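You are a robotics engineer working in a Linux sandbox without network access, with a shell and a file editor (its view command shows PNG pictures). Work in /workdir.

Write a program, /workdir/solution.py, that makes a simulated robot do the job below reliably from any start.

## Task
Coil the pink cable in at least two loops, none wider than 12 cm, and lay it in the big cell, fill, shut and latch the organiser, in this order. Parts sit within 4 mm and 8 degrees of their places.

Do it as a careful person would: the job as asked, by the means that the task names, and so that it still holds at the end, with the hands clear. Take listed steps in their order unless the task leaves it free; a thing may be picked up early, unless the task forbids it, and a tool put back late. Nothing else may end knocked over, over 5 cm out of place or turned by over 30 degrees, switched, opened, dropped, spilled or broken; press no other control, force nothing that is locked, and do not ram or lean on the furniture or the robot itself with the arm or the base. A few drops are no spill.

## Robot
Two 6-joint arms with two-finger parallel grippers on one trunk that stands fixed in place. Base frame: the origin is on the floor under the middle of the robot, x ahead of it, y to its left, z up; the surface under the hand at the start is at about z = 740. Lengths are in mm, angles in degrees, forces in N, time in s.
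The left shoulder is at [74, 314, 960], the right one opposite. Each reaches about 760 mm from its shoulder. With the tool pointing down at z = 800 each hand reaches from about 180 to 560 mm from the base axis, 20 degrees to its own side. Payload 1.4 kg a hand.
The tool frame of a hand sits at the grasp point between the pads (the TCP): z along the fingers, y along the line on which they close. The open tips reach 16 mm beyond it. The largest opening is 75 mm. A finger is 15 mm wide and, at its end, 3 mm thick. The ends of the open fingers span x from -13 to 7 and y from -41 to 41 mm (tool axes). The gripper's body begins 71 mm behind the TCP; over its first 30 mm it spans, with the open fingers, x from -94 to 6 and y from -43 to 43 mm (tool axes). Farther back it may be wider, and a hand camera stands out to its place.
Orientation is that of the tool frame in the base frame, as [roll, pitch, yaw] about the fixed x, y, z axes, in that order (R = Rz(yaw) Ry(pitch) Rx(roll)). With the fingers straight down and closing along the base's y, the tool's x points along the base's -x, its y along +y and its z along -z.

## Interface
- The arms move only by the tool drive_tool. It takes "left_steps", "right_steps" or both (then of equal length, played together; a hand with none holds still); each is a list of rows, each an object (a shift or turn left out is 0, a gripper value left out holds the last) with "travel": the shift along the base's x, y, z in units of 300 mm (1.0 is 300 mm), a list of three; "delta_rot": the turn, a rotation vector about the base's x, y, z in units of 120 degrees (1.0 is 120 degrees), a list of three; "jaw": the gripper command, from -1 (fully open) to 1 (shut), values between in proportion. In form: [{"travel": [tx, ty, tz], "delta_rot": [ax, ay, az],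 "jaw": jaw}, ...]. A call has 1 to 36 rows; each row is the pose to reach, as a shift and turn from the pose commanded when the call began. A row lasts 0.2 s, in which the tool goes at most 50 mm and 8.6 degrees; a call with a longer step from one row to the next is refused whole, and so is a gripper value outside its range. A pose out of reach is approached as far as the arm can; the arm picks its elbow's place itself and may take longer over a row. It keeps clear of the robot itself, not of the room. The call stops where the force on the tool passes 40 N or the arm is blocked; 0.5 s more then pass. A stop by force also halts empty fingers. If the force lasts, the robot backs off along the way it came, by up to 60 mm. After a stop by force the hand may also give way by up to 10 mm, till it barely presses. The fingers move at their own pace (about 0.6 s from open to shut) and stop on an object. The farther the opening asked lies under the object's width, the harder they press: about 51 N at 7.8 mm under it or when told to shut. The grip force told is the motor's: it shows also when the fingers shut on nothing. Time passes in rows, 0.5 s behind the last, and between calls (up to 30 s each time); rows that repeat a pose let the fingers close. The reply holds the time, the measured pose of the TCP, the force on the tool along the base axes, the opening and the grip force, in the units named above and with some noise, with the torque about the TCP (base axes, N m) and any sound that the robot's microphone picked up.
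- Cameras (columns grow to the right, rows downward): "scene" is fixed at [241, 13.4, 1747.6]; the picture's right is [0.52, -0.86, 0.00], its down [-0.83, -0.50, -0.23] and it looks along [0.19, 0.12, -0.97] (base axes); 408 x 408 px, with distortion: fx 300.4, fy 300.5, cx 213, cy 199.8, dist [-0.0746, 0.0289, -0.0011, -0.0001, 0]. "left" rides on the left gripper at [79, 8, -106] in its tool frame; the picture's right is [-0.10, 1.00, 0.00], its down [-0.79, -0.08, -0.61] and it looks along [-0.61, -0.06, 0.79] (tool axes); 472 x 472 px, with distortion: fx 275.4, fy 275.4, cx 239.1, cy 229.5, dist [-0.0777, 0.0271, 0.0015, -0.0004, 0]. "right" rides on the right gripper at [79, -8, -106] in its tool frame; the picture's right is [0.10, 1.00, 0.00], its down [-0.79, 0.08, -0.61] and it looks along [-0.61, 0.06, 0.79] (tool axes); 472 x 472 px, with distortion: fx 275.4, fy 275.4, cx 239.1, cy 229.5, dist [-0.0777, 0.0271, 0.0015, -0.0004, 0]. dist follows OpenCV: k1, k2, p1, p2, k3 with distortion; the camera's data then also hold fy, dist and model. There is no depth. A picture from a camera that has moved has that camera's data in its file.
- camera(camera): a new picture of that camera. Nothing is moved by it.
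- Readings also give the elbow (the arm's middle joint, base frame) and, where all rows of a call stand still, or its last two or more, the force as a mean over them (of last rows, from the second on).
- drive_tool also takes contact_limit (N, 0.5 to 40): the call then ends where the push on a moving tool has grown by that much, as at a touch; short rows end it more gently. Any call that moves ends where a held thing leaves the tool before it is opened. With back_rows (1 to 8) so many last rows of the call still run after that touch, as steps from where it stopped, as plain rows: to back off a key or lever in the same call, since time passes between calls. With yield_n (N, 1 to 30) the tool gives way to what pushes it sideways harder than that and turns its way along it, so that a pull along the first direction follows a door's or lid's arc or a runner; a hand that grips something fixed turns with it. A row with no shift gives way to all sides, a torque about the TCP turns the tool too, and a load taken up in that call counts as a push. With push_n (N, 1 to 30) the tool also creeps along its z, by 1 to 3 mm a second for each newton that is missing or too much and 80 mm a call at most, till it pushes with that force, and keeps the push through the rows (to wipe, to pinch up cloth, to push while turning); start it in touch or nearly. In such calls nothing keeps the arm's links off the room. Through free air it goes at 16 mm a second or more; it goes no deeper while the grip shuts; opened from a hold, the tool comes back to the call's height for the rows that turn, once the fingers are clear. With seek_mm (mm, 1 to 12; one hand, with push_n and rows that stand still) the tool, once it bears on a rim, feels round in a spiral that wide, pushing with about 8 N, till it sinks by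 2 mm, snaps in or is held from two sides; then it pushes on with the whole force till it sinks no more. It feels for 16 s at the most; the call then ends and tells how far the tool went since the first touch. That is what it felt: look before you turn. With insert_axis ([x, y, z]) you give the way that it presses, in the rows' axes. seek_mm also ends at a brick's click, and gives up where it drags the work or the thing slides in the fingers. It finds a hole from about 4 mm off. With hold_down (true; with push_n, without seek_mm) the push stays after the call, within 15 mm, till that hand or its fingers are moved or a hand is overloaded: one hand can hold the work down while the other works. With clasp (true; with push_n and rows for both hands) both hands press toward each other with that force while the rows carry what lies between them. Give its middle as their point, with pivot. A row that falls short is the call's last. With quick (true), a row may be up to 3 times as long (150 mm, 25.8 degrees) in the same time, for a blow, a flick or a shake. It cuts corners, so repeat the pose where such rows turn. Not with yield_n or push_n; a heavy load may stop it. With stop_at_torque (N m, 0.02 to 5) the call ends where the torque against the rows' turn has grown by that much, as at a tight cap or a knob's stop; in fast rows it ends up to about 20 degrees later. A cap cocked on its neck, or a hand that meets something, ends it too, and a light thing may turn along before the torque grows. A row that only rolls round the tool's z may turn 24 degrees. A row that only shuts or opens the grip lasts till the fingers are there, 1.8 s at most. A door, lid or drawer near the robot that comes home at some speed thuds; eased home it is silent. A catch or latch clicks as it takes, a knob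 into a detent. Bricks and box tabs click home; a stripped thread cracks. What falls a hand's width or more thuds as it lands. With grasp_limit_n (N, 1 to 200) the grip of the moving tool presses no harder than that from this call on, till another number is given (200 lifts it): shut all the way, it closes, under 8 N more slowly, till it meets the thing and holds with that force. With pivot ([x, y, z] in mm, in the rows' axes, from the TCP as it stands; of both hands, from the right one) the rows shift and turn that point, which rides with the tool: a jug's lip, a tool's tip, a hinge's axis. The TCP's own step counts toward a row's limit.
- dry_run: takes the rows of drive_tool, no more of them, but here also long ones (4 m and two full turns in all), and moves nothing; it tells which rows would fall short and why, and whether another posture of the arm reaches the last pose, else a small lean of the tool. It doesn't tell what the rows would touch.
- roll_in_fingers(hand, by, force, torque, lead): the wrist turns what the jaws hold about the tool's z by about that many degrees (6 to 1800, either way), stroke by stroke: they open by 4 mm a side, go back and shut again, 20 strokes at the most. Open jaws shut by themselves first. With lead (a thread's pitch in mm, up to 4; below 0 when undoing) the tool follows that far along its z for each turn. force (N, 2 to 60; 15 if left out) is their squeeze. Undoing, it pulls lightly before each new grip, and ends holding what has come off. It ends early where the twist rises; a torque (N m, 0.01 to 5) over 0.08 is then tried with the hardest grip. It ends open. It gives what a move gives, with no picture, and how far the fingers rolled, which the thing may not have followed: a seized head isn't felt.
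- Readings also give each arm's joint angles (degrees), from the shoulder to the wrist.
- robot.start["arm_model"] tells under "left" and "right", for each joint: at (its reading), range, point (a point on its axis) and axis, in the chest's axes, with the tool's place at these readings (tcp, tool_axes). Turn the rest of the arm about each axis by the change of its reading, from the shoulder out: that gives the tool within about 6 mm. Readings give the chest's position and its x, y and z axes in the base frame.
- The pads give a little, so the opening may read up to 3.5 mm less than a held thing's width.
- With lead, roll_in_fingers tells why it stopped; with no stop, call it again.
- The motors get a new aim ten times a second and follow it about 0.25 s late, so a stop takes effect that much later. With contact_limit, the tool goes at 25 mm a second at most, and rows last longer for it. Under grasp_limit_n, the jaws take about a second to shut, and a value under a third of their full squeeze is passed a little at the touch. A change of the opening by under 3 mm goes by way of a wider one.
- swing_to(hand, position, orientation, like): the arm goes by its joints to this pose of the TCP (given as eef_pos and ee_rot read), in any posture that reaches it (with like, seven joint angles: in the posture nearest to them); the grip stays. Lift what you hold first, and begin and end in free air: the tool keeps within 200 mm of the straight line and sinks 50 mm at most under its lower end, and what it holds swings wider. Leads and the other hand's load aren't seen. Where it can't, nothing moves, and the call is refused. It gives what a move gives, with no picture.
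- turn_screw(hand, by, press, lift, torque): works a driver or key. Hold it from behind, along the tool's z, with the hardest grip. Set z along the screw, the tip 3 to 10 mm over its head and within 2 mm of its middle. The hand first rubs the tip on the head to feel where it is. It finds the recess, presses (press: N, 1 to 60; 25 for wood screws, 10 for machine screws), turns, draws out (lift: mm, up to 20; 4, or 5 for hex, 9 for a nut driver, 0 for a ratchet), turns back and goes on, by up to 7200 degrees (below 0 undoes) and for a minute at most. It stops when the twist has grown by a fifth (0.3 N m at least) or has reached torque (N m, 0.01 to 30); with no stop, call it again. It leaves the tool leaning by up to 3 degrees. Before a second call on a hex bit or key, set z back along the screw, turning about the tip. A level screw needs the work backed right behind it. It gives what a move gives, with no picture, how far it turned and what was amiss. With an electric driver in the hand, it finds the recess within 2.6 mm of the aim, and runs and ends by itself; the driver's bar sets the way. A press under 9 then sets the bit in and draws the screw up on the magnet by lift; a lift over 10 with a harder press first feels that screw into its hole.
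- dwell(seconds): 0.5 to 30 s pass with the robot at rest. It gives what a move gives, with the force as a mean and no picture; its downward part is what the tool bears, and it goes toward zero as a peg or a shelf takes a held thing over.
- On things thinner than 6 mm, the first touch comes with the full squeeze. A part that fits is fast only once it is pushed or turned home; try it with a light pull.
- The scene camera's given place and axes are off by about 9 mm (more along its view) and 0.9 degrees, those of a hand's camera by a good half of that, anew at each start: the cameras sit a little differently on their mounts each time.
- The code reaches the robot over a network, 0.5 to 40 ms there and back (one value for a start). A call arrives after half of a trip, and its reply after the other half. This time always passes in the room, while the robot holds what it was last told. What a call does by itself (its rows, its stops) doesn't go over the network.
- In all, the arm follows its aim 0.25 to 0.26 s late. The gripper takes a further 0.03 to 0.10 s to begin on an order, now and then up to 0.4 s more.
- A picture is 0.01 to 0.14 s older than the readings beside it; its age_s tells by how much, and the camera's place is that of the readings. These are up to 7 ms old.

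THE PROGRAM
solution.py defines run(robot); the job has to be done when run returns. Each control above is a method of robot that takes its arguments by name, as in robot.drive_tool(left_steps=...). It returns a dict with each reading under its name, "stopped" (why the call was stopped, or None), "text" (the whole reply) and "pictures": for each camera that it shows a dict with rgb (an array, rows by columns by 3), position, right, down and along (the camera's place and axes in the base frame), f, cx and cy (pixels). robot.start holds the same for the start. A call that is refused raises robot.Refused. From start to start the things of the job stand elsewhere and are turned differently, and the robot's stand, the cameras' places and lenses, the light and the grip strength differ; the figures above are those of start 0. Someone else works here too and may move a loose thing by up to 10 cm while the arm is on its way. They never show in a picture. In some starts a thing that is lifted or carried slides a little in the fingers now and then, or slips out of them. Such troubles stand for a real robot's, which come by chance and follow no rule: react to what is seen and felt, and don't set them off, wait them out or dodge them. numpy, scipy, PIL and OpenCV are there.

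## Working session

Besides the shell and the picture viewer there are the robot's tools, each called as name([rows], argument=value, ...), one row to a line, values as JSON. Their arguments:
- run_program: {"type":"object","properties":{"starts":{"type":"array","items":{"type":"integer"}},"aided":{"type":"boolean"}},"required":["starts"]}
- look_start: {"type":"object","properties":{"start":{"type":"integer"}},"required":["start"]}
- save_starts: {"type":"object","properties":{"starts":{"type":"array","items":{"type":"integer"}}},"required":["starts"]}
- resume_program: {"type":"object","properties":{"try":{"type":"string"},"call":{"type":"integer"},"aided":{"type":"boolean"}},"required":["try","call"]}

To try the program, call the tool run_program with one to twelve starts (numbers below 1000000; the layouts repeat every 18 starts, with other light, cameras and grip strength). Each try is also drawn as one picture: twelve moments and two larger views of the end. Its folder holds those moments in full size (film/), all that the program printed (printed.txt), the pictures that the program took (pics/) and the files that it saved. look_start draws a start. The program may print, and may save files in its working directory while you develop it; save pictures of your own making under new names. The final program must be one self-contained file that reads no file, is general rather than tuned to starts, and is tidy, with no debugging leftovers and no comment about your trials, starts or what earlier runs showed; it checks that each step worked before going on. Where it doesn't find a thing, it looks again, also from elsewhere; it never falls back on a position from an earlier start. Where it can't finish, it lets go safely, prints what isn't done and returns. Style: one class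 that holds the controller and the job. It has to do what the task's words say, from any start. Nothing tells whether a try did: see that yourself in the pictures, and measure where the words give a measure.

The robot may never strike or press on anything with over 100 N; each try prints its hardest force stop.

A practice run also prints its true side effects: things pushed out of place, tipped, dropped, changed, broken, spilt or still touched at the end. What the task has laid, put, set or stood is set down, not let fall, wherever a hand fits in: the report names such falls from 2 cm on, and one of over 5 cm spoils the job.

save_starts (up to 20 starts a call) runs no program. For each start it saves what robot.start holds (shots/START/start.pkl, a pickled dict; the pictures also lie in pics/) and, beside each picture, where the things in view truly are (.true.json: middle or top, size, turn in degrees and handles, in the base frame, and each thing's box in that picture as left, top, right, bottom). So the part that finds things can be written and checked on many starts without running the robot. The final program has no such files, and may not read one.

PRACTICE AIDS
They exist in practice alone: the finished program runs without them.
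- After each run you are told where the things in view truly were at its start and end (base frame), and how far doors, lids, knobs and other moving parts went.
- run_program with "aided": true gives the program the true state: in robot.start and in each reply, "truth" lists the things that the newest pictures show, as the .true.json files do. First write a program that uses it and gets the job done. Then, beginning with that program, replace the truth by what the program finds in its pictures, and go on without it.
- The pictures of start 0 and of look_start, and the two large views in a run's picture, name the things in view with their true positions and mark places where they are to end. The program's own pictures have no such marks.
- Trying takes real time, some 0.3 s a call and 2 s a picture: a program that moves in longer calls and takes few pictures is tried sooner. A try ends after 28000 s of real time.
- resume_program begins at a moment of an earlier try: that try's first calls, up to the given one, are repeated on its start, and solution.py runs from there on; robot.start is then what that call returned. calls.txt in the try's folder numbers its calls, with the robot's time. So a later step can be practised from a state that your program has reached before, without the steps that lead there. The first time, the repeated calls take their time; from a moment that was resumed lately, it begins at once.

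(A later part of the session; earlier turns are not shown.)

```bash
cd /workdir; mkdir -p dev; cat > dev/base.py <<'EOF'
import numpy as np, cv2, time
from scipy.spatial.transform import Rotation as Rot

DOWN = np.diag([-1.0, 1.0, -1.0])
def rz(a): return Rot.from_euler('z', a, degrees=True).as_matrix()
def ry(a): return Rot.from_euler('y', a, degrees=True).as_matrix()
def rx(a): return Rot.from_euler('x', a, degrees=True).as_matrix()

class Base:
    def __init__(s, robot):
        s.r = robot
        s.last = robot.start
        s.cmd = {h: s.read(h) for h in ('left', 'right')}
    def read(s, h):
        return np.array(s.last[h+'_eef_pos'], float), Rot.from_euler('xyz', s.last[h+'_ee_rot'], degrees=True).as_matrix()
    def rows(s, h, p, R, n=None, jaw=None, step=40, ang=8):
        p0, R0 = s.cmd[h]
        d = np.asarray(p, float) - p0
        rv = Rot.from_matrix(R @ R0.T).as_rotvec(degrees=True)
        n = n or int(max(1, np.ceil(np.linalg.norm(d)/step), np.ceil(np.linalg.norm(rv)/ang)))
        out = []
        for i in range(1, n+1):
            r = {'travel': list(d*i/n/300), 'delta_rot': list(rv*i/n/120)}
            if jaw is not None: r['jaw'] = jaw
            out.append(r)
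        return out
    def go(s, h, p=None, R=None, jaw=None, step=40, ang=8, hold=0, **kw):
        p = s.cmd[h][0] if p is None else np.asarray(p, float)
        R = s.cmd[h][1] if R is None else R
        rows = s.rows(h, p, R, jaw=jaw, step=step, ang=ang)
        rows += [rows[-1]]*hold
        s.last = s.r.drive_tool(**{h+'_steps': rows}, **kw)
        s.cmd[h] = (p, R)
        q, Q = s.read(h)
        print(h, 'cmd', np.round(p,1), 'err', np.round(q-p,1), 'rot', np.round(Rot.from_matrix(Q@R.T).as_rotvec(degrees=True),1), 'F', s.last[h+'_ft_force'], 'w', s.last[h+'_grip_width'], s.last['stopped'], 't', s.last['t'])
        if s.last['stopped']:
            print(s.last['text'])
            s.cmd[h] = (q, Q)
        return s.last
    def pic(s, c):
        r = s.r.camera(camera=c)
        return r['pictures'][c]
    def truth(s, name, src=None):
        return [t for t in (src or s.r.start)['truth'] if t['name'] == name]
EOF
cat dev/base.py > solution.py; cat >> solution.py <<'EOF'

def run(robot):
    s = Base(robot)
    print(robot.start['truth'])
    r = s.go('right', [300,-330,960], DOWN)
    print(r['text']); print(r.keys()); print(r.get('truth'))
    for y in (100, -20, -130):
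        s.go('left', [470, y, 900], ry(-45) @ DOWN)
        s.pic('left')
        s.go('left', [470, y, 980], ry(-50) @ DOWN)
        s.pic('left')
    s.go('left', [400, 0, 900], DOWN)
    s.pic('left')
    s.go('left', [380, 0, 830], DOWN)
    s.pic('left')
    s.go('left', [520, 0, 810], DOWN)
    s.pic('left')
    s.go('left', [540, 0, 790], DOWN)
    s.pic('left')
    s.go('left', [280, 0, 810], DOWN)
    s.pic('left')
    s.go('left', [300, 200, 900], DOWN)
    s.go('left', [440, 209, 800], DOWN)
    s.pic('left')
    s.go('right', [400,-400,900], DOWN)
    s.pic('right')
    s.go('right', [460,-360,790], DOWN)
    s.pic('right')
    s.pic('scene')
EOF
```

```text
(no output)
```

run_program(starts=[4], aided=true)

```text
start 4: the program ran to its end; ended at 21 s after 31 calls; force stops 0; side effects: none; picture: runs/002_start4/film.png
truly, at the start (base frame, mm): pink cable middle [302.0, -409.0, 742.0]; big cell top [332.0, -38.0, 742.0], turned -90.0 degrees; guest cable organiser middle [330.0, -5.0, 753.0], turned -90.0 degrees; strapped white cable middle [363.0, 62.0, 752.0], turned -90.0 degrees; strapped white cable middle [431.0, 209.0, 750.0], turned 94.0 degrees; wide pink plug middle [448.0, -336.0, 744.0], turned -74.0 degrees; organiser lid middle [462.0, -4.0, 751.0], turned to 188.4 degrees (shut 0.0, open 200.0); small pink plug middle [464.0, -394.0, 743.0], turned -74.0 degrees; leaflet middle [710.0, -20.0, 873.0], turned -85.0 degrees
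truly, at the end (base frame, mm): pink cable middle [302.0, -409.0, 742.0]; big cell top [332.0, -38.0, 742.0], turned -90.0 degrees; guest cable organiser middle [330.0, -5.0, 753.0], turned -90.0 degrees; strapped white cable middle [363.0, 62.0, 752.0], turned -90.0 degrees; strapped white cable middle [431.0, 209.0, 750.0], turned 94.0 degrees; wide pink plug middle [448.0, -336.0, 744.0], turned -74.0 degrees; small pink plug middle [464.0, -394.0, 743.0], turned -74.0 degrees; organiser lid middle [462.0, -4.0, 751.0], turned to 188.4 degrees (shut 0.0, open 200.0); right organiser latch middle [536.0, -60.0, 743.0], turned to 88.0 degrees (shut 0.0, open 110.0); leaflet middle [710.0, -20.0, 873.0], turned -85.0 degrees
truly, parts that move: organiser lid turns from 0 (shut) to 200 (open) degrees: 188.4 at the start, 188.4 to 188.4 on the way, 188.4 at the end; left organiser latch turns from 0 (shut) to 110 (open) degrees: 88 at the start, 88 to 88 on the way, 88 at the end; right organiser latch turns from 0 (shut) to 110 (open) degrees: 88 at the start, 88 to 88 on the way, 88 at the end
3.0], 'size': [203.0, 132.0, 27.0], 'yaw': -90.0, 'tilt': 0, 'foot_top_z': [740.0, 767.0]}, {'name': 'strapped white cable', 'centre': [363.0, 62.0, 752.0], 'size': [56.0, 56.0, 20.0], 'yaw': -90.0, 'tilt': 0, 'foot_top_z': [742.0, 762.0]}, {'name': 'strapped white cable', 'centre': [431.0, 209.0, 750.0], 'size': [56.0, 56.0, 20.0], 'yaw': 94.0, 'tilt': 0, 'foot_top_z': [740.0, 760.0]}, {'name': 'wide pink plug', 'centre': [448.0, -336.0, 744.0], 'size': [15.0, 8.0, 38.0], 'yaw': -74.0, 'tilt': 90, 'foot_top_z': [740.0, 748.0]}, {'name': 'small pink plug', 'centre': [464.0, -394.0, 743.0], 'size': [11.0, 6.0, 28.0], 'yaw': -74.0, 'tilt': 90, 'foot_top_z': [740.0, 746.0]}, {'name':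 'organiser lid', 'centre': [462.0, -4.0, 751.0], 'handles': [[526.0, -4.0, 744.0]], 'moves': 'turns', 'axis': [-0.01, 1.0, 0.0], 'pivot': [398.0, -4.0, 767.0], 'now': 188.4, 'shut_open': [0.0, 200.0]}]
left cmd [470. 100. 900.] err [ 0.5 -2.   4.9] rot [-0.6 -0.3 -0.1] F [1.7, -2.0, 1.2] w 75.0 None t 3.0
left cmd [470. 100. 980.] err [-0.4  0.7 -6.2] rot [-0.3  0.4  0.1] F [-1.0, 1.0, -1.3] w 75.0 None t 3.9
left cmd [470. -20. 900.] err [-1.3  0.8  3.1] rot [-0.4 -0.5 -0.3] F [-2.1, 3.3, -0.1] w 75.0 None t 5.2
left cmd [470. -20. 980.] err [ 1.   1.3 -8.9] rot [0.1 0.9 0.2] F [0.6, -0.1, -1.1] w 75.0 None t 6.2
left cmd [ 470. -130.  900.] err [0.8 0.3 4.8] rot [-0.5 -0.3 -0.2] F [-2.8, 5.1, -1.3] w 75.0 None t 7.5
left cmd [ 470. -130.  980.] err [0.1 1.3 5.8] rot [-1.1 -0.3 -0. ] F [-1.7, 1.5, 0.1] w 75.0 None t 8.4
left cmd [400.   0. 900.] err [ 0.7  0.2 -2.2] rot [ 0.2 -0.3  0.4] F [4.8, -4.0, 1.0] w 75.0 None t 10.4
left cmd [380.   0. 830.] err [ 1.5  2.5 -4.6] rot [0.6 0.1 0.1] F [3.7, -2.6, 0.1] w 75.0 None t 11.3
left cmd [520.   0. 810.] err [-69.2   1.2  13.9] rot [ 0.  -0.8  0.5] F [-2.8, 1.3, 0.2] w 75.0 None t 12.5
left cmd [540.   0. 790.] err [-88.    0.6  31.7] rot [ 0.  -0.8  0.3] F [-0.9, -0.2, 0.1] w 75.0 None t 13.2
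left cmd [280.   0. 810.] err [-89.    2.6  24.2] rot [ 0.6  0.1 -0. ] F [2.0, -1.2, -0.9] w 75.0 None t 15.2
left cmd [300. 200. 900.] err [-87.1   1.4  26.3] rot [ 0.3 -0.6  0.3] F [0.7, -1.0, 0.7] w 75.0 None t 16.9
left cmd [440. 209. 800.] err [-91.8   4.5  28.2] rot [ 0.5 -0.4  0.2] F [-2.4, 1.6, 0.2] w 75.0 None t 18.4
right cmd [ 400. -400.  900.] err [-3.6  1.9  2. ] rot [ 0.   0.5 -0.2] F [-3.3, 1.2, 0.0] w 75.0 None t 19.7
right cmd [ 460. -360.  790.] err [-2.7 -2.1  2.2] rot [ 0.   0.4 -0.1] F [-3.0, -0.1, 0.6] w 75.0 None t 21.0
```

```bash
cd /workdir; ls -R runs/002_start4; cat runs/002_start4/calls.txt | head; head -c 5000 runs/002_start4/printed.txt | tail -c 3200; cat > dev/mont.py <<'EOF'
import sys,cv2,numpy as np
# usage: mont.py out cols scale files...
out,cols,sc=sys.argv[1],int(sys.argv[2]),float(sys.argv[3])
ims=[]
for f in sys.argv[4:]:
    i=cv2.imread(f); i=cv2.resize(i,(int(472*sc),int(472*sc*i.shape[0]/i.shape[1])),interpolation=cv2.INTER_CUBIC if sc>1 else cv2.INTER_AREA)
    cv2.putText(i,f.split('/')[-1][:-4],(4,14),0,0.45,(0,255,255),1); ims.append(i)
while len(ims)%cols: ims.append(np.zeros_like(ims[0]))
cv2.imwrite(out,np.vstack([np.hstack(ims[r:r+cols]) for r in range(0,len(ims),cols)]))
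EOF
python3 dev/mont.py v/a.png 3 1 $(ls runs/002_start4/pics/*.png | head -30 | grep -v 000_ | head -9)
```

```text
runs/002_start4:
calls.txt
film
film.png
pics
printed.txt
solution.py

runs/002_start4/film:
00_0s.png
01_0s.png
02_5s.png
03_5s.png
04_10s.png
05_10s.png
06_17s.png
07_17s.png
08_21s.png
09_21s.png
10_21s.png
11_21s.png

runs/002_start4/pics:
000_left.json
000_left.png
000_right.json
000_right.png
000_scene.json
000_scene.png
003_left.json
003_left.png
005_left.json
005_left.png
008_left.json
008_left.png
010_left.json
010_left.png
012_left.json
012_left.png
014_left.json
014_left.png
017_left.json
017_left.png
019_left.json
019_left.png
021_left.json
021_left.png
023_left.json
023_left.png
025_left.json
025_left.png
029_left.json
029_left.png
031_right.json
031_right.png
033_right.json
033_right.png
034_scene.json
034_scene.png
1 1.3 s drive_tool
2 3.0 s drive_tool
3 3.0 s camera
4 3.9 s drive_tool
5 3.9 s camera
6 5.2 s drive_tool
7 5.2 s camera
8 6.2 s drive_tool
9 6.2 s camera
10 7.5 s drive_tool
_rot: [179.9, -0.3, 179.8]
right_ft_force: [3.1, 0.8, 1.0]
right_torque: [-0.01, 0.05, -0.03]
right_grip_width: 75.0
right_grip_force: 0.1
right_joint angles: [-6.0, 3.8, 0.0, 105.5, 70.9, 89.9, -5.8]
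right_elbow: [96.9, -303.9, 1223.0]
right joints allow a turn about the tool's z of: [130.0, -120.0]
chest position: [0.1, 0.0, 960.1]
chest axes: [[1.0, 0.0, 0.0], [0.0, 1.0, 0.0], [0.0, 0.0, 1.0]]
dict_keys(['stopped', 'text', 't', 'left_eef_pos', 'left_ee_rot', 'left_ft_force', 'left_torque', 'left_grip_width', 'left_grip_force', 'left_joint angles', 'left_elbow', 'right_eef_pos', 'right_ee_rot', 'right_ft_force', 'right_torque', 'right_grip_width', 'right_grip_force', 'right_joint angles', 'right_elbow', "right joints allow a turn about the tool's z of", 'chest position', 'chest axes', 'truth', 'pictures'])
[{'name': 'pink cable', 'centre': [302.0, -409.0, 742.0], 'corners': [[259.0, -554.0, 742.0], [407.0, -512.0, 742.0], [333.0, -263.0, 742.0], [187.0, -312.0, 742.0]], 'top_z': 744.0}, {'name': 'big cell', 'top': [332.0, -38.0, 742.0], 'size': [132.0, 124.0], 'yaw': -90.0}, {'name': 'guest cable organiser', 'centre': [330.0, -5.0, 753.0], 'size': [203.0, 132.0, 27.0], 'yaw': -90.0, 'tilt': 0, 'foot_top_z': [740.0, 767.0]}, {'name': 'strapped white cable', 'centre': [363.0, 62.0, 752.0], 'size': [56.0, 56.0, 20.0], 'yaw': -90.0, 'tilt': 0, 'foot_top_z': [742.0, 762.0]}, {'name': 'strapped white cable', 'centre': [431.0, 209.0, 750.0], 'size': [56.0, 56.0, 20.0], 'yaw': 94.0, 'tilt': 0, 'foot_top_z': [740.0, 760.0]}, {'name': 'wide pink plug', 'centre': [448.0, -336.0, 744.0], 'size': [15.0, 8.0, 38.0], 'yaw': -74.0, 'tilt': 90, 'foot_top_z': [740.0, 748.0]}, {'name': 'small pink plug', 'centre': [464.0, -394.0, 743.0], 'size': [11.0, 6.0, 28.0], 'yaw': -74.0, 'tilt': 90, 'foot_top_z': [740.0, 746.0]}, {'name': 'organiser lid', 'centre': [462.0, -4.0, 751.0], 'handles': [[526.0, -4.0, 744.0]], 'moves': 'turns', 'axis': [-0.01, 1.0, 0.0], 'pivot': [398.0, -4.0, 767.0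], 'now': 188.4, 'shut_open': [0.0, 200.0]}]
left cmd [470. 100. 900.] err [ 0.5 -2.   4.9] rot [-0.6 -0.3 -0.1] F [1.7, -2.0, 1.2] w 75.0 None t 3.0
left cmd [470. 100. 980.] err [-0.4  0.7 -6.2] rot [-0.3  0.4  0.1] F [-1.0, 1.0, -1.3] w 75.0 None t 3.9
left cmd [470. -20. 900.] err [-1.3  0.8  3.1] rot [-0.4 -0.5 -0.3] F [-2.1, 3.3, -0.1] w 75.0 None t 5.2
left cmd [470. -20. 980.] err [ 1.   1.3 -8.9] rot [0.1 0.9 0.2] F [0.6, -0.1, -1.1] w 75.0 None t 6.2
left cmd [ 470. -130.  900.] err [0.8 0.3 4.8] rot [-0.5 -0.3 -0.2] F [-2.8, 5.1, -1.3] w 75.0 None t 7.5
left cmd [ 470. -130.  980.] err [0.1 1.3 5.8] rot [-1.1 -0.3 -0. ] F [-1.7, 1.5, 0.1] w 75.0 None t 8.4
left cmd [400.   0. 900.] err [ 0.7  0.2 -2.2] rot [ 0.2 -0.3  0.4] F [4.8, -4.0, 1.0] w 75.0 None t 10.4
left cmd [380.   0. 830.] err [ 1.5  2.5 -4.6] rot [0.6 0.1 0.1] F [3.7, -2.6, 0.1] w 75.0 None t 11.3
left cmd [520.   0. 810.] err [-69.2   1.2  13.9] rot [ 0.  -0.8  0.5] F [-2.8, 1.3, 0.2] w 75.0 None t 12.5
left cmd [540.   0. 790.] err [-88.    0.6  31.7] rot [ 0.  -0.8  0.3] F [-0.9, -0.2, 0.1] w 75.0 None t 13.2
left cmd [280.   0. 810.] err [-89.    2.6  24.2] rot [ 0.6  0.1 -0. ] F [2.0, -1.2, -0.9] w 75
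```

View /workdir/v/a.png

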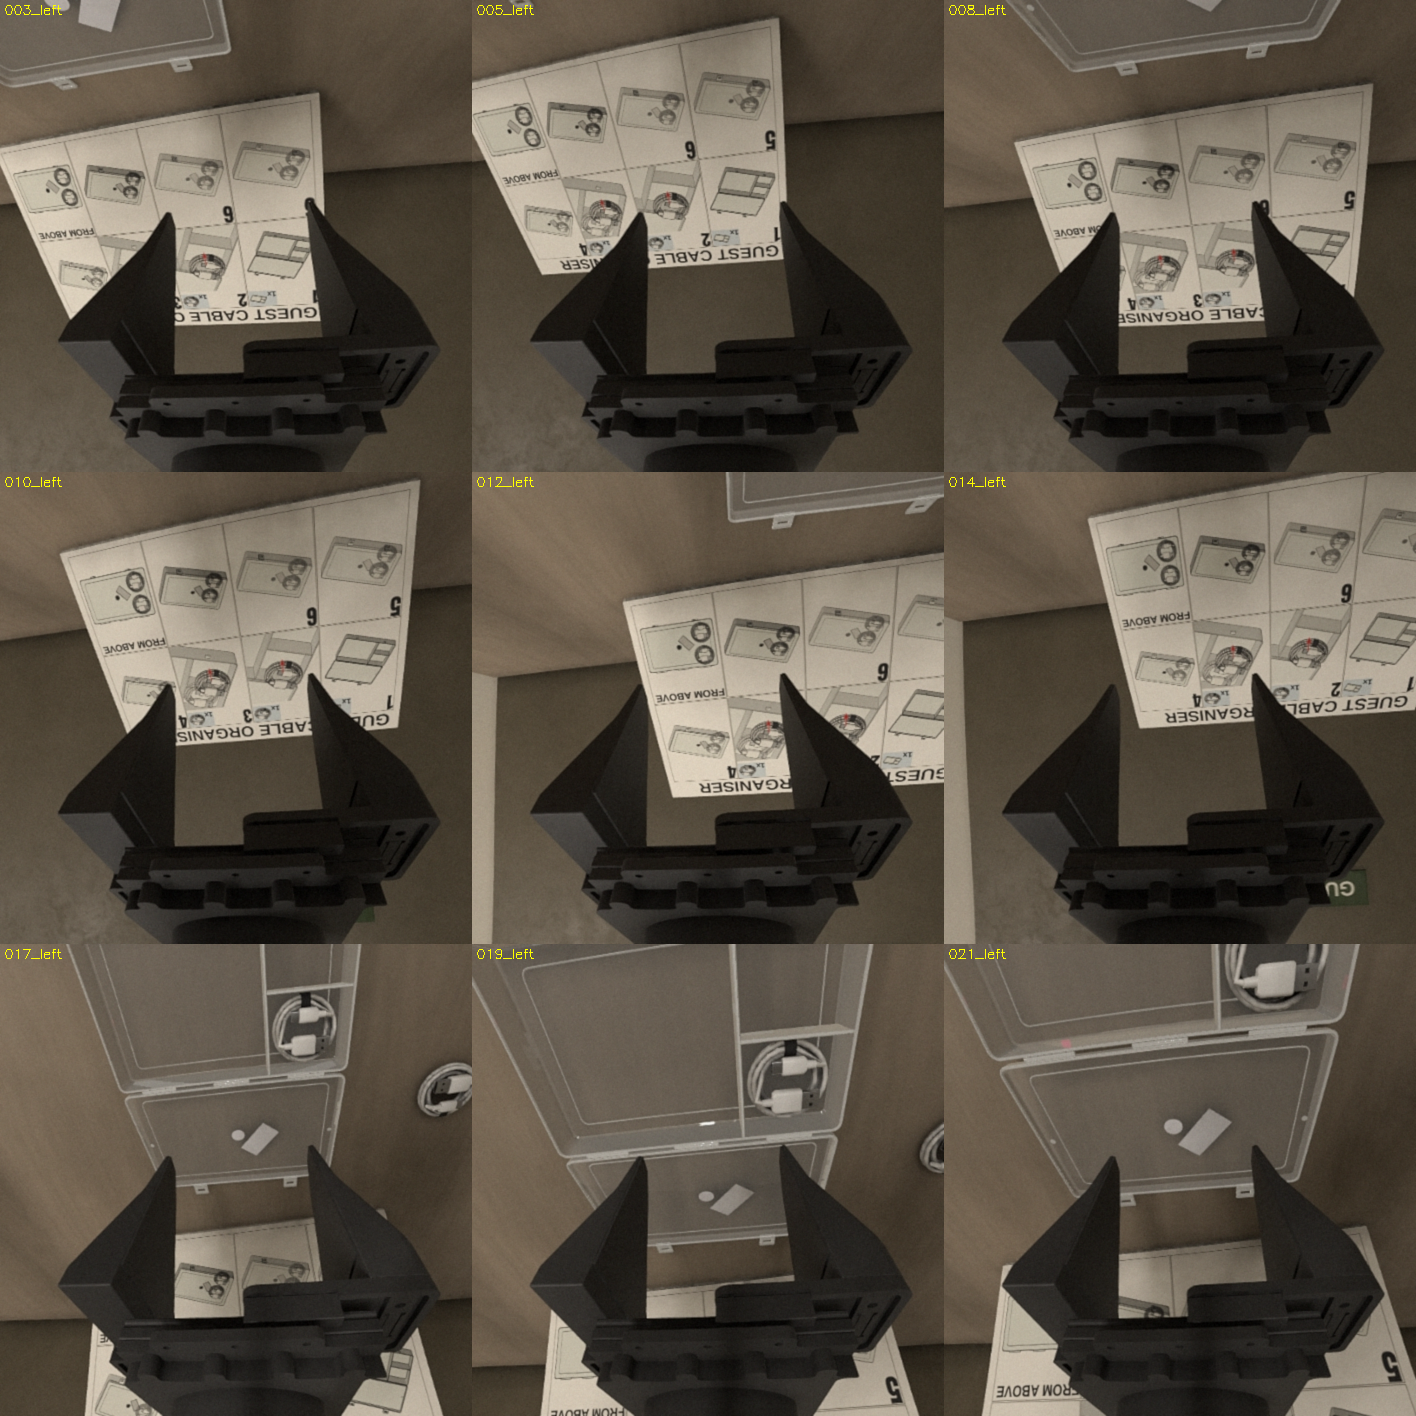

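```bash
cd /workdir; python3 -c "
import cv2,numpy as np
a=cv2.imread('runs/002_start4/pics/008_left.png')
src=np.float32([[410,322],[135,330],[72,142],[428,85]])
dst=np.float32([[0,0],[1400,0],[1400,900],[0,900]])
A=cv2.warpPerspective(a,cv2.getPerspectiveTransform(src,dst),(1400,900),flags=cv2.INTER_CUBIC)
a=cv2.imread('runs/002_start4/pics/010_left.png')
src=np.float32([[398,254],[135,278],[60,81],[420,8]])
B=cv2.warpPerspective(a,cv2.getPerspectiveTransform(src,dst),(1400,900),flags=cv2.INTER_CUBIC)
cv2.imwrite('v/a.png',np.vstack([A[380:],B[60:]]))
"; python3 dev/mont.py v/b.png 3 1 runs/002_start4/pics/0{23,25,29,31,33,34}*.png
```

```text
(no output)
```

View /workdir/v/a.png

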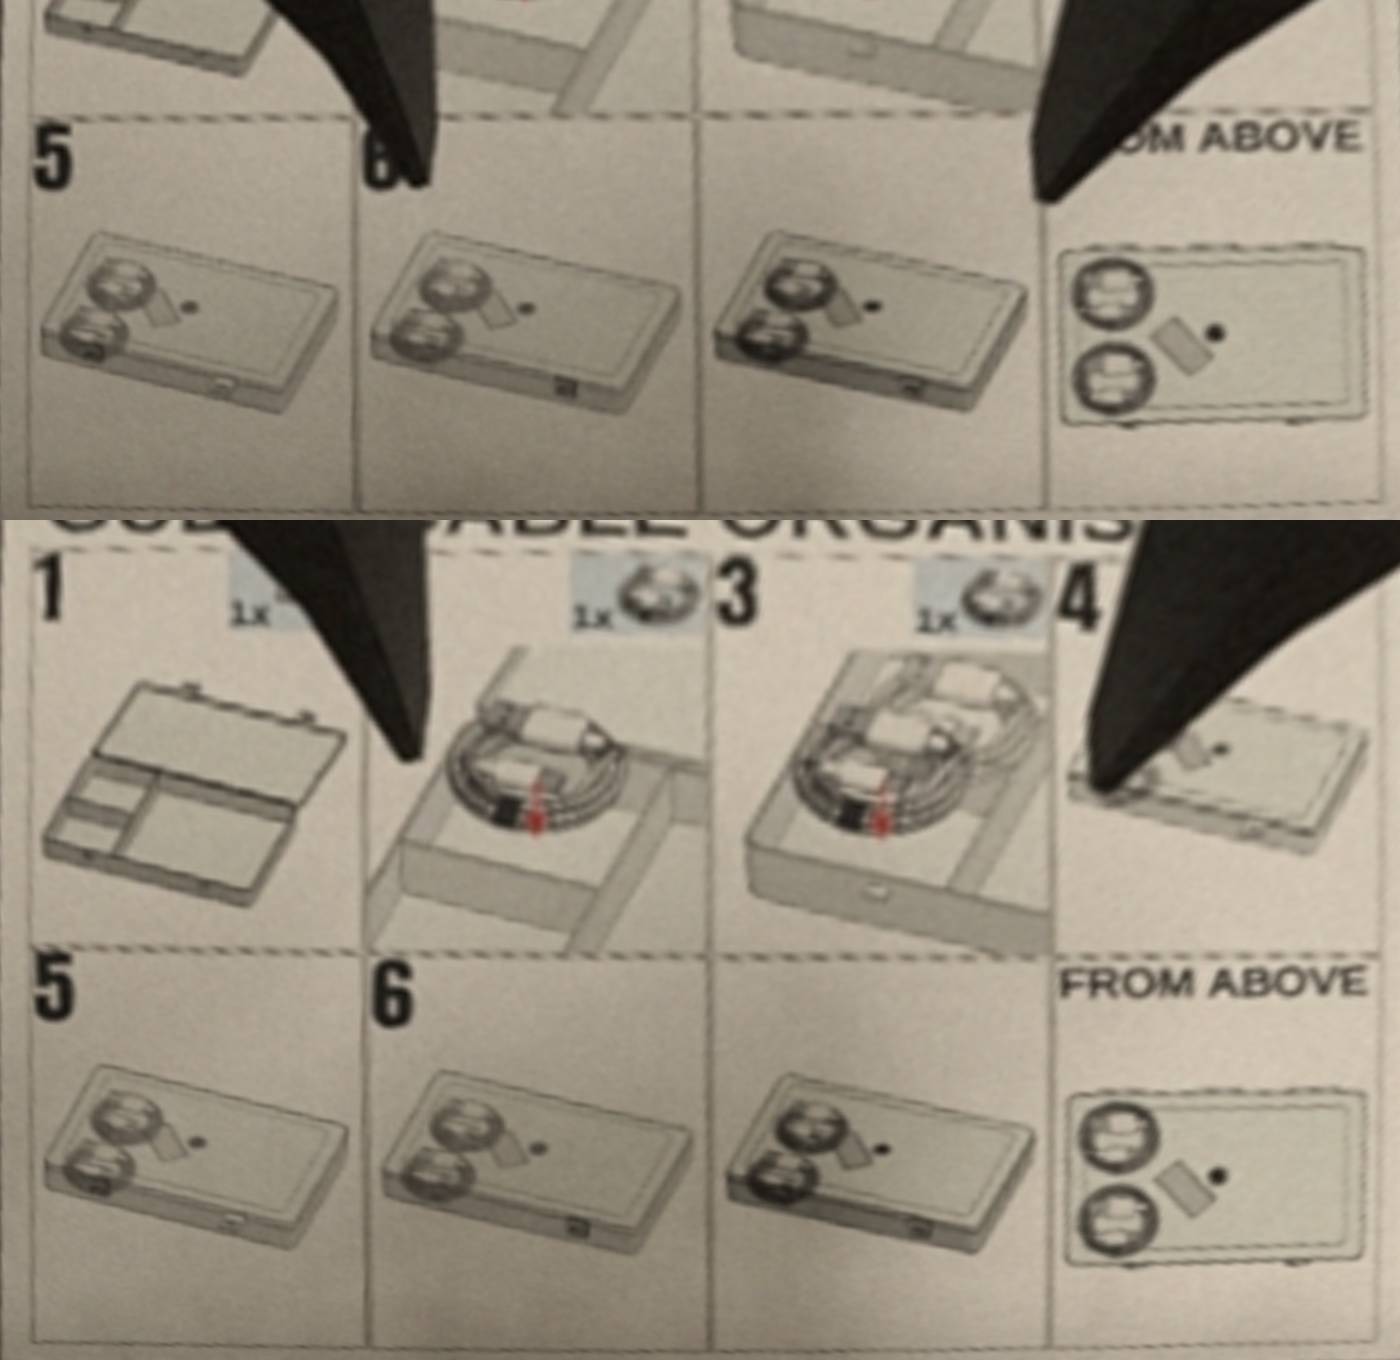

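View /workdir/v/b.png

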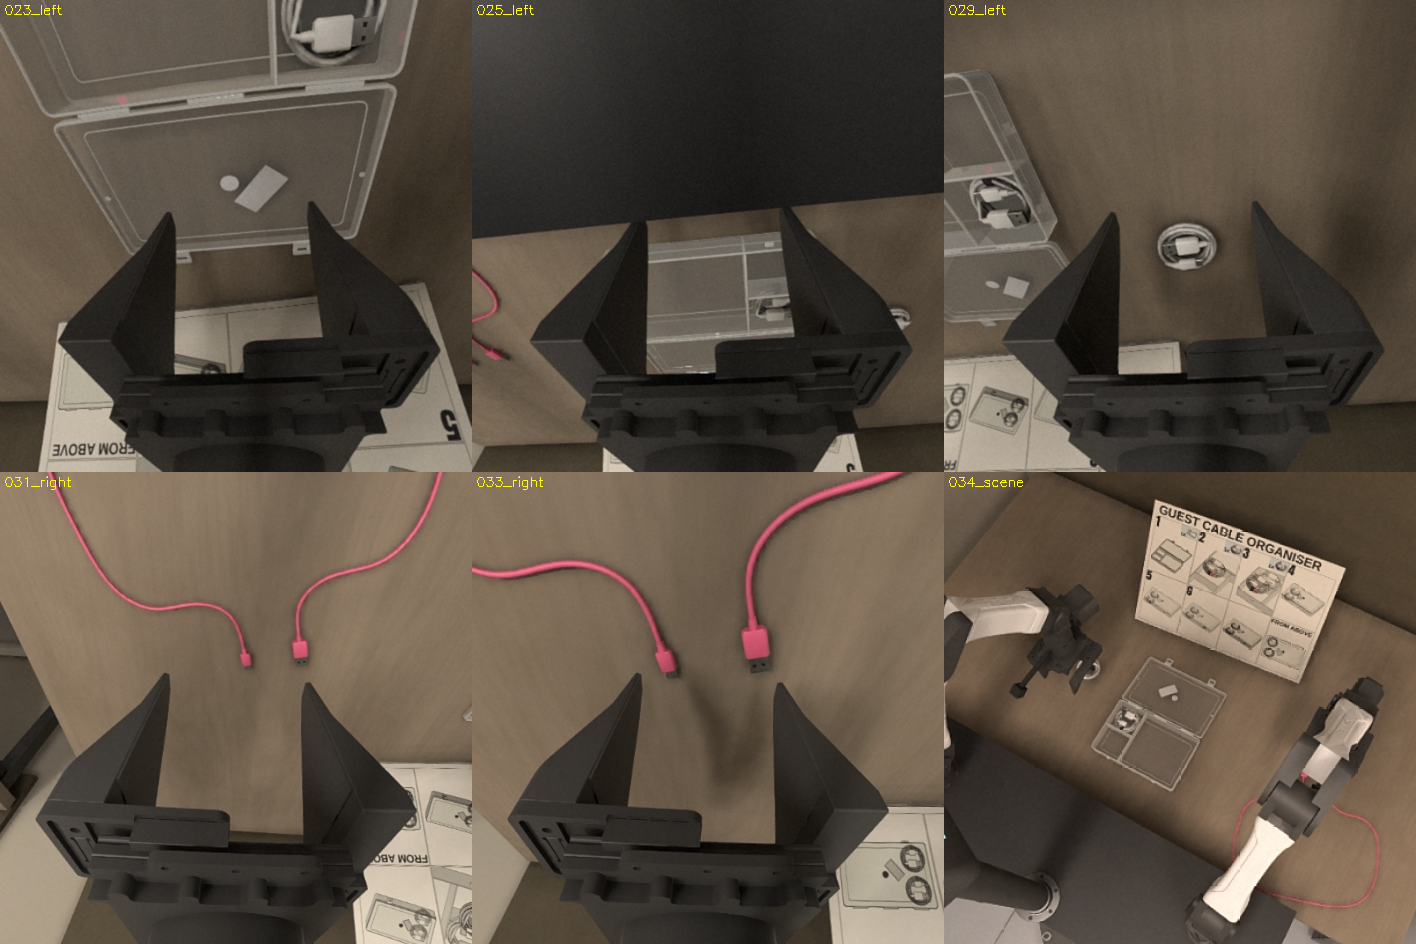

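View /workdir/runs/002_start4/film.png

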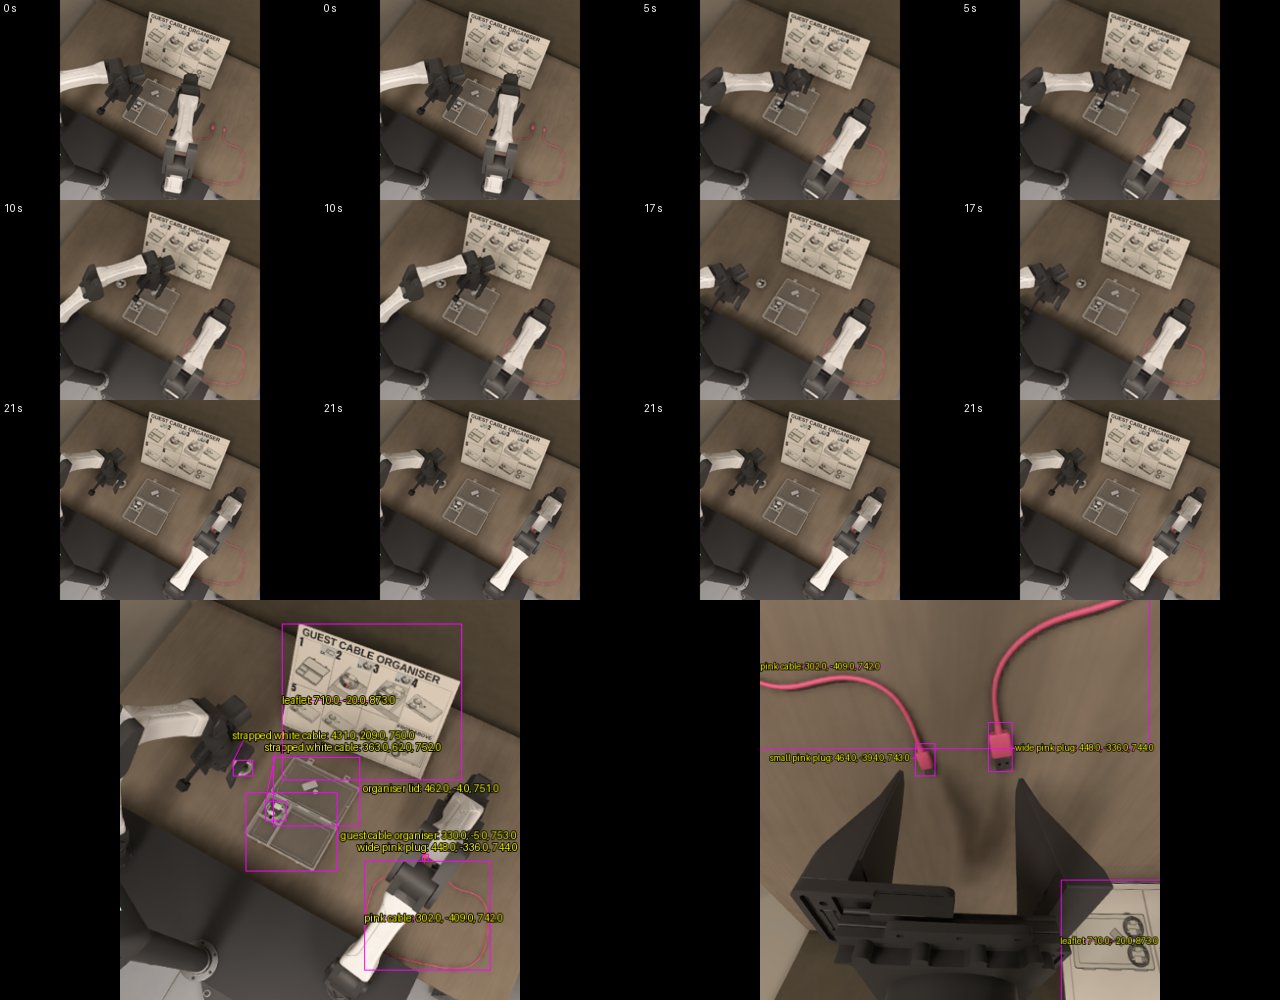

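```bash
cd /workdir; which gcc g++ cc clang tcc rustc go; python3 -c "import mujoco" ; python3 -c "import numba"; python3 -c "import matplotlib"; ls $(python3 -c "import numpy,os;print(os.path.dirname(os.path.dirname(numpy.__file__)))")
cat > dev/cam.py <<'EOF'
import numpy as np, cv2, json
def load(path):
    d=json.load(open(path[:-4]+'.json')); d['rgb']=cv2.imread(path)[:,:,::-1].copy(); return d
def K(d): return np.array([[d['f'],0,d['cx']],[0,d['fy'],d['cy']],[0,0,1.]])
def pose(d): return np.array(d['position'],float), np.array([d['right'],d['down'],d['along']],float).T
def proj(d,P,ps=None):
    p,R=ps or pose(d); q=(np.atleast_2d(P)-p)@R
    return cv2.projectPoints(q.astype(float),np.zeros(3),np.zeros(3),K(d),np.array(d['dist'],float))[0].reshape(-1,2)
def rays(d,uv,ps=None):
    p,R=ps or pose(d); n=cv2.undistortPoints(np.array(uv,float).reshape(-1,1,2),K(d),np.array(d['dist'],float)).reshape(-1,2)
    return np.c_[n,np.ones(len(n))]@R.T
def onplane(d,uv,z,ps=None):
    p,R=ps or pose(d); r=rays(d,uv,ps); return p+r*((z-p[2])/r[:,2])[:,None]
def top(d,x0,x1,y0,y1,z,res,ps=None):
    xs=np.arange(x1,x0,-res); ys=np.arange(y1,y0,-res)
    X,Y=np.meshgrid(xs,ys,indexing='ij'); uv=proj(d,np.c_[X.ravel(),Y.ravel(),np.full(X.size,z)],ps).astype(np.float32).reshape(*X.shape,2)
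    return cv2.remap(d['rgb'],uv[...,0],uv[...,1],cv2.INTER_CUBIC)
EOF
python3 - <<'EOF'
import sys; sys.path.insert(0,'dev')
from cam import *
import json
ims=[]
for i in [0,1,4,5,9,11,13,14]:
    d=load(f'shots/{i}/pics/000_right.png'); s=load(f'shots/{i}/pics/000_scene.png')
    ims.append(np.vstack([top(d,100,620,-600,100,742,2),top(s,100,620,-600,100,742,2)]))
cv2.imwrite('v/a.png',np.vstack([np.hstack(ims[:4]),np.hstack(ims[4:])])[:,:,::-1])
EOF
```

```text
OpenGL
PIL
__pycache__
absl
absl_py-2.2.2.dist-info
etils
etils-1.12.0.dist-info
fsspec
fsspec-2024.12.0.dist-info
glfw
glfw-2.10.0.dist-info
importlib_resources
importlib_resources-6.4.4.dist-info
mujoco
mujoco-3.10.0.dist-info
mujoco.libs
numpy
numpy-2.3.5.dist-info
numpy.libs
pillow-12.3.0.dist-info
pillow.libs
pyopengl-3.1.10.dist-info
scipy
scipy-1.16.1.dist-info
scipy.libs
typing_extensions-4.15.0.dist-info
typing_extensions.py
zipp
zipp-3.21.0.dist-infowhich: no gcc in (/usr/local/sbin:/usr/local/bin:/usr/sbin:/usr/bin:/sbin:/bin)
which: no g++ in (/usr/local/sbin:/usr/local/bin:/usr/sbin:/usr/bin:/sbin:/bin)
which: no cc in (/usr/local/sbin:/usr/local/bin:/usr/sbin:/usr/bin:/sbin:/bin)
which: no clang in (/usr/local/sbin:/usr/local/bin:/usr/sbin:/usr/bin:/sbin:/bin)
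which: no tcc in (/usr/local/sbin:/usr/local/bin:/usr/sbin:/usr/bin:/sbin:/bin)
which: no rustc in (/usr/local/sbin:/usr/local/bin:/usr/sbin:/usr/bin:/sbin:/bin)
which: no go in (/usr/local/sbin:/usr/local/bin:/usr/sbin:/usr/bin:/sbin:/bin)
Traceback (most recent call last):
  File "<string>", line 1, in <module>
    import numba
ModuleNotFoundError: No module named 'numba'
Traceback (most recent call last):
  File "<string>", line 1, in <module>
    import matplotlib
ModuleNotFoundError: No module named 'matplotlib'
```

View /workdir/v/a.png

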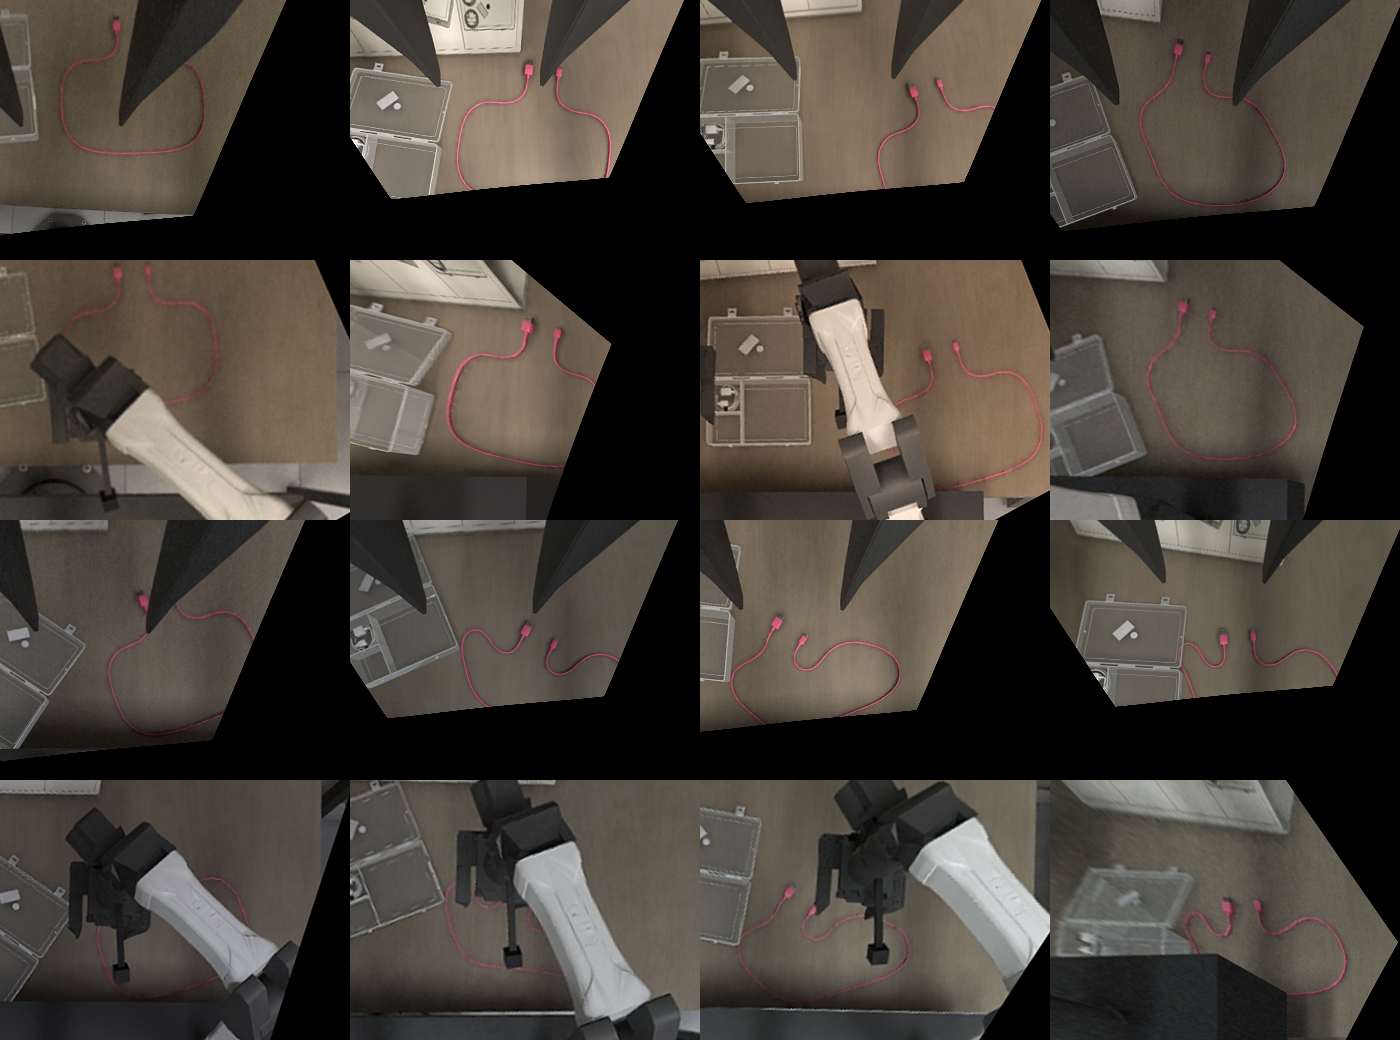

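```bash
cd /workdir; cat > dev/kin.py <<'EOF'
import numpy as np
from scipy.spatial.transform import Rotation as Rot
def rodr(a,t):
    x,y,z=a; K=np.array([[0,-z,y],[z,0,-x],[-y,x,0]]); return np.eye(3)+np.sin(t)*K+(1-np.cos(t))*K@K
class Arm:
    def __init__(s,m,chest):
        idx=[0,1,3,4,5,6]
        s.at=np.array(m['at'])[idx]; s.lo,s.hi=np.array(m['range'])[idx].T
        s.pt=np.array(m['point'])[idx]+chest; s.ax=np.array(m['axis'])[idx]; s.ax/=np.linalg.norm(s.ax,axis=1)[:,None]
        s.tcp=np.array(m['tcp'])+chest; s.R=Rot.from_matrix(np.array(m['tool_axes']).T).as_matrix()
    def fk(s,q,jac=False):
        R=np.eye(3); t=np.zeros(3); P=[];A=[]
        for i in range(6):
            P.append(R@s.pt[i]+t); A.append(R@s.ax[i])
            Q=rodr(s.ax[i],np.radians(q[i]-s.at[i])); t=R@(s.pt[i]-Q@s.pt[i])+t; R=R@Q
        p=R@s.tcp+t; R=R@s.R
        if not jac: return p,R
        P=np.array(P);A=np.array(A)
        return p,R,np.vstack([np.cross(A,p-P).T,A.T*150]),P
    def ik(s,p,R,q=None,margin=1.0):
        q=np.array(s.at if q is None else q,float)
        for it in range(60):
            p1,R1,J,_=s.fk(q,True)
            e=np.r_[p-p1,Rot.from_matrix(R@R1.T).as_rotvec()*150]
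            n=np.linalg.norm(e)
            if n<0.2: break
            if n>100: e*=100/n
            q=np.clip(q+np.degrees(np.linalg.solve(J.T@J+25*np.eye(6),J.T@e)),s.lo+margin,s.hi-margin)
        return q,n
EOF
python3 - <<'EOF'
import sys; sys.path.insert(0,'dev')
from kin import *; from base import *
import pickle
d=pickle.load(open('shots/4/start.pkl','rb'))
A=Arm(d['arm_model']['right'],np.array([0,0,960.]))
print(A.fk([-6.0, 3.8, 105.5, 70.9, 89.9, -5.8]))
p,R,J,P=A.fk([0,0,90,0,90,0],True); print(np.round(P),np.round(p),np.round(R,2), np.round(J[3:].T/150,2))
# reach: radial distance from J1 axis vs z, for pitch angles (tool x toward the shoulder = yaw0; or reversed)
for pitch in (0,-15,-30,-45,-60,-90,-120):
    print('pitch',pitch)
    for z in (745,800,900,1000,1100,1200,1300,1400,1500,1600):
        ok=[]
        for r in range(100,800,10):
            R=ry(pitch)@DOWN
            q,n=A.ik(np.array([60+r,-300,z]),R,[0,20,80,40,90,0])
            if n<1: ok.append(r)
        print('  ',z,(ok[0],ok[-1]) if ok else None,end='')
    print()
EOF
```

```text
(array([ 302.13689718, -329.64799588,  958.92911182]), array([[-0.99998905,  0.00338908, -0.00322835],
       [ 0.0033826 ,  0.99999226,  0.00200877],
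       [ 0.00323513,  0.00199782, -0.99999277]]))
[[  60. -300.  919.]
 [  80. -300.  960.]
 [  80. -300. 1224.]
 [ 325. -300. 1284.]
 [ 399. -300. 1324.]
 [ 434. -300. 1284.]] [ 565. -300. 1240.] [[ 0.  0.  1.]
 [-0.  1. -0.]
 [-1. -0.  0.]] [[ 0.  0.  1.]
 [-0.  1.  0.]
 [-0.  1.  0.]
 [-0.  1. -0.]
 [ 0.  0. -1.]
 [ 1. -0.  0.]]
pitch 0
   745 (100, 490)   800 (100, 480)   900 (100, 450)   1000 (100, 340)   1100 None   1200 None   1300 None   1400 None   1500 None   1600 None
pitch -15
   745 (130, 550)   800 (100, 550)   900 (100, 520)   1000 (100, 460)   1100 None   1200 None   1300 None   1400 None   1500 None   1600 None
pitch -30
   745 (190, 610)   800 (160, 610)   900 (100, 590)   1000 (100, 540)   1100 (130, 450)   1200 None   1300 None   1400 None   1500 None   1600 None
pitch -45
   745 (250, 670)   800 (240, 670)   900 (120, 650)   1000 (100, 610)   1100 (100, 540)   1200 (180, 420)   1300 None   1400 None   1500 None   1600 None
pitch -60
   745 (340, 720)   800 (300, 720)   900 (180, 710)   1000 (120, 680)   1100 (100, 620)   1200 (100, 530)   1300 (250, 330)   1400 None   1500 None   1600 None
pitch -90
   745 (590, 740)   800 (570, 760)   900 (470, 770)   1000 (290, 770)   1100 (190, 740)   1200 (100, 690)   1300 (100, 600)   1400 (100, 440)   1500 None   1600 None
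pitch -120
   745 None   800 (690, 700)   900 (700, 740)   1000 (670, 760)   1100 (570, 760)   1200 (200, 740)   1300 (100, 690)   1400 (100, 620)   1500 (100, 490)   1600 None
```

```bash
cd /workdir; cat dev/base.py > solution.py; cat >> solution.py <<'EOF'

def run(robot):
    s = Base(robot)
    w = s.truth('wide pink plug')[0]
    c = np.array(w['centre']); yaw = w['yaw']+90
    d = rz(yaw)@[1,0,0]
    R = rz(yaw)@DOWN
    g = c - 3*d
    s.go('left', [300, 150, 900], DOWN)
    s.go('right', [300, -260, 1000], ry(20)@DOWN); s.pic('right')
    s.go('right', [g[0], g[1], 800], R, jaw=0.2, hold=1)
    s.pic('right')
    r = s.go('right', [g[0], g[1], 745], R, step=5, contact_limit=5)
    s.pic('right')
    s.go('right', s.cmd['right'][0]+[0,0,1], R, jaw=1, hold=4)
    print(s.last['text'])
    s.pic('right')
    s.go('left', [300, 50, 830], rz(-70)@ry(-60)@DOWN)
    s.go('right', [400, g[1], 850], R, step=20); s.pic('right'); s.pic('scene'); s.pic('left')
    s.go('right', [350, g[1], 1000], R, step=20); s.pic('right'); s.pic('scene'); s.pic('left')
    s.go('right', [400, g[1], 1200], ry(-60)@R, step=20); s.pic('right'); s.pic('scene'); s.pic('left')
    s.go('right', [400, g[1], 1450], ry(-120)@R, step=20); s.pic('right'); s.pic('scene'); s.pic('left')
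    s.go('right', [400, g[1], 1200], ry(-60)@R, step=20); s.pic('right'); s.pic('scene'); s.pic('left')
    s.go('right', [400, g[1], 1000], ry(-20)@R, step=20); s.pic('right'); s.pic('scene'); s.pic('left')
    s.go('right', [400, g[1], 780], R, step=20); s.pic('right'); s.pic('scene'); s.pic('left')
    s.go('right', jaw=-1, hold=3)
    s.go('right', [400, g[1], 950], ry(10)@R, step=20); s.pic('right'); s.pic('scene'); s.pic('left')
    r = s.go('right', [700, g[1], 950], R)
    print(r['text'])
    print(robot.dry_run(right_steps=[{'travel':[0.5,0,0]}])['text'])
    print(robot.dry_run(right_steps=[{'travel':[-0.5,0,0]}]))
EOF
```

```text
(no output)
```

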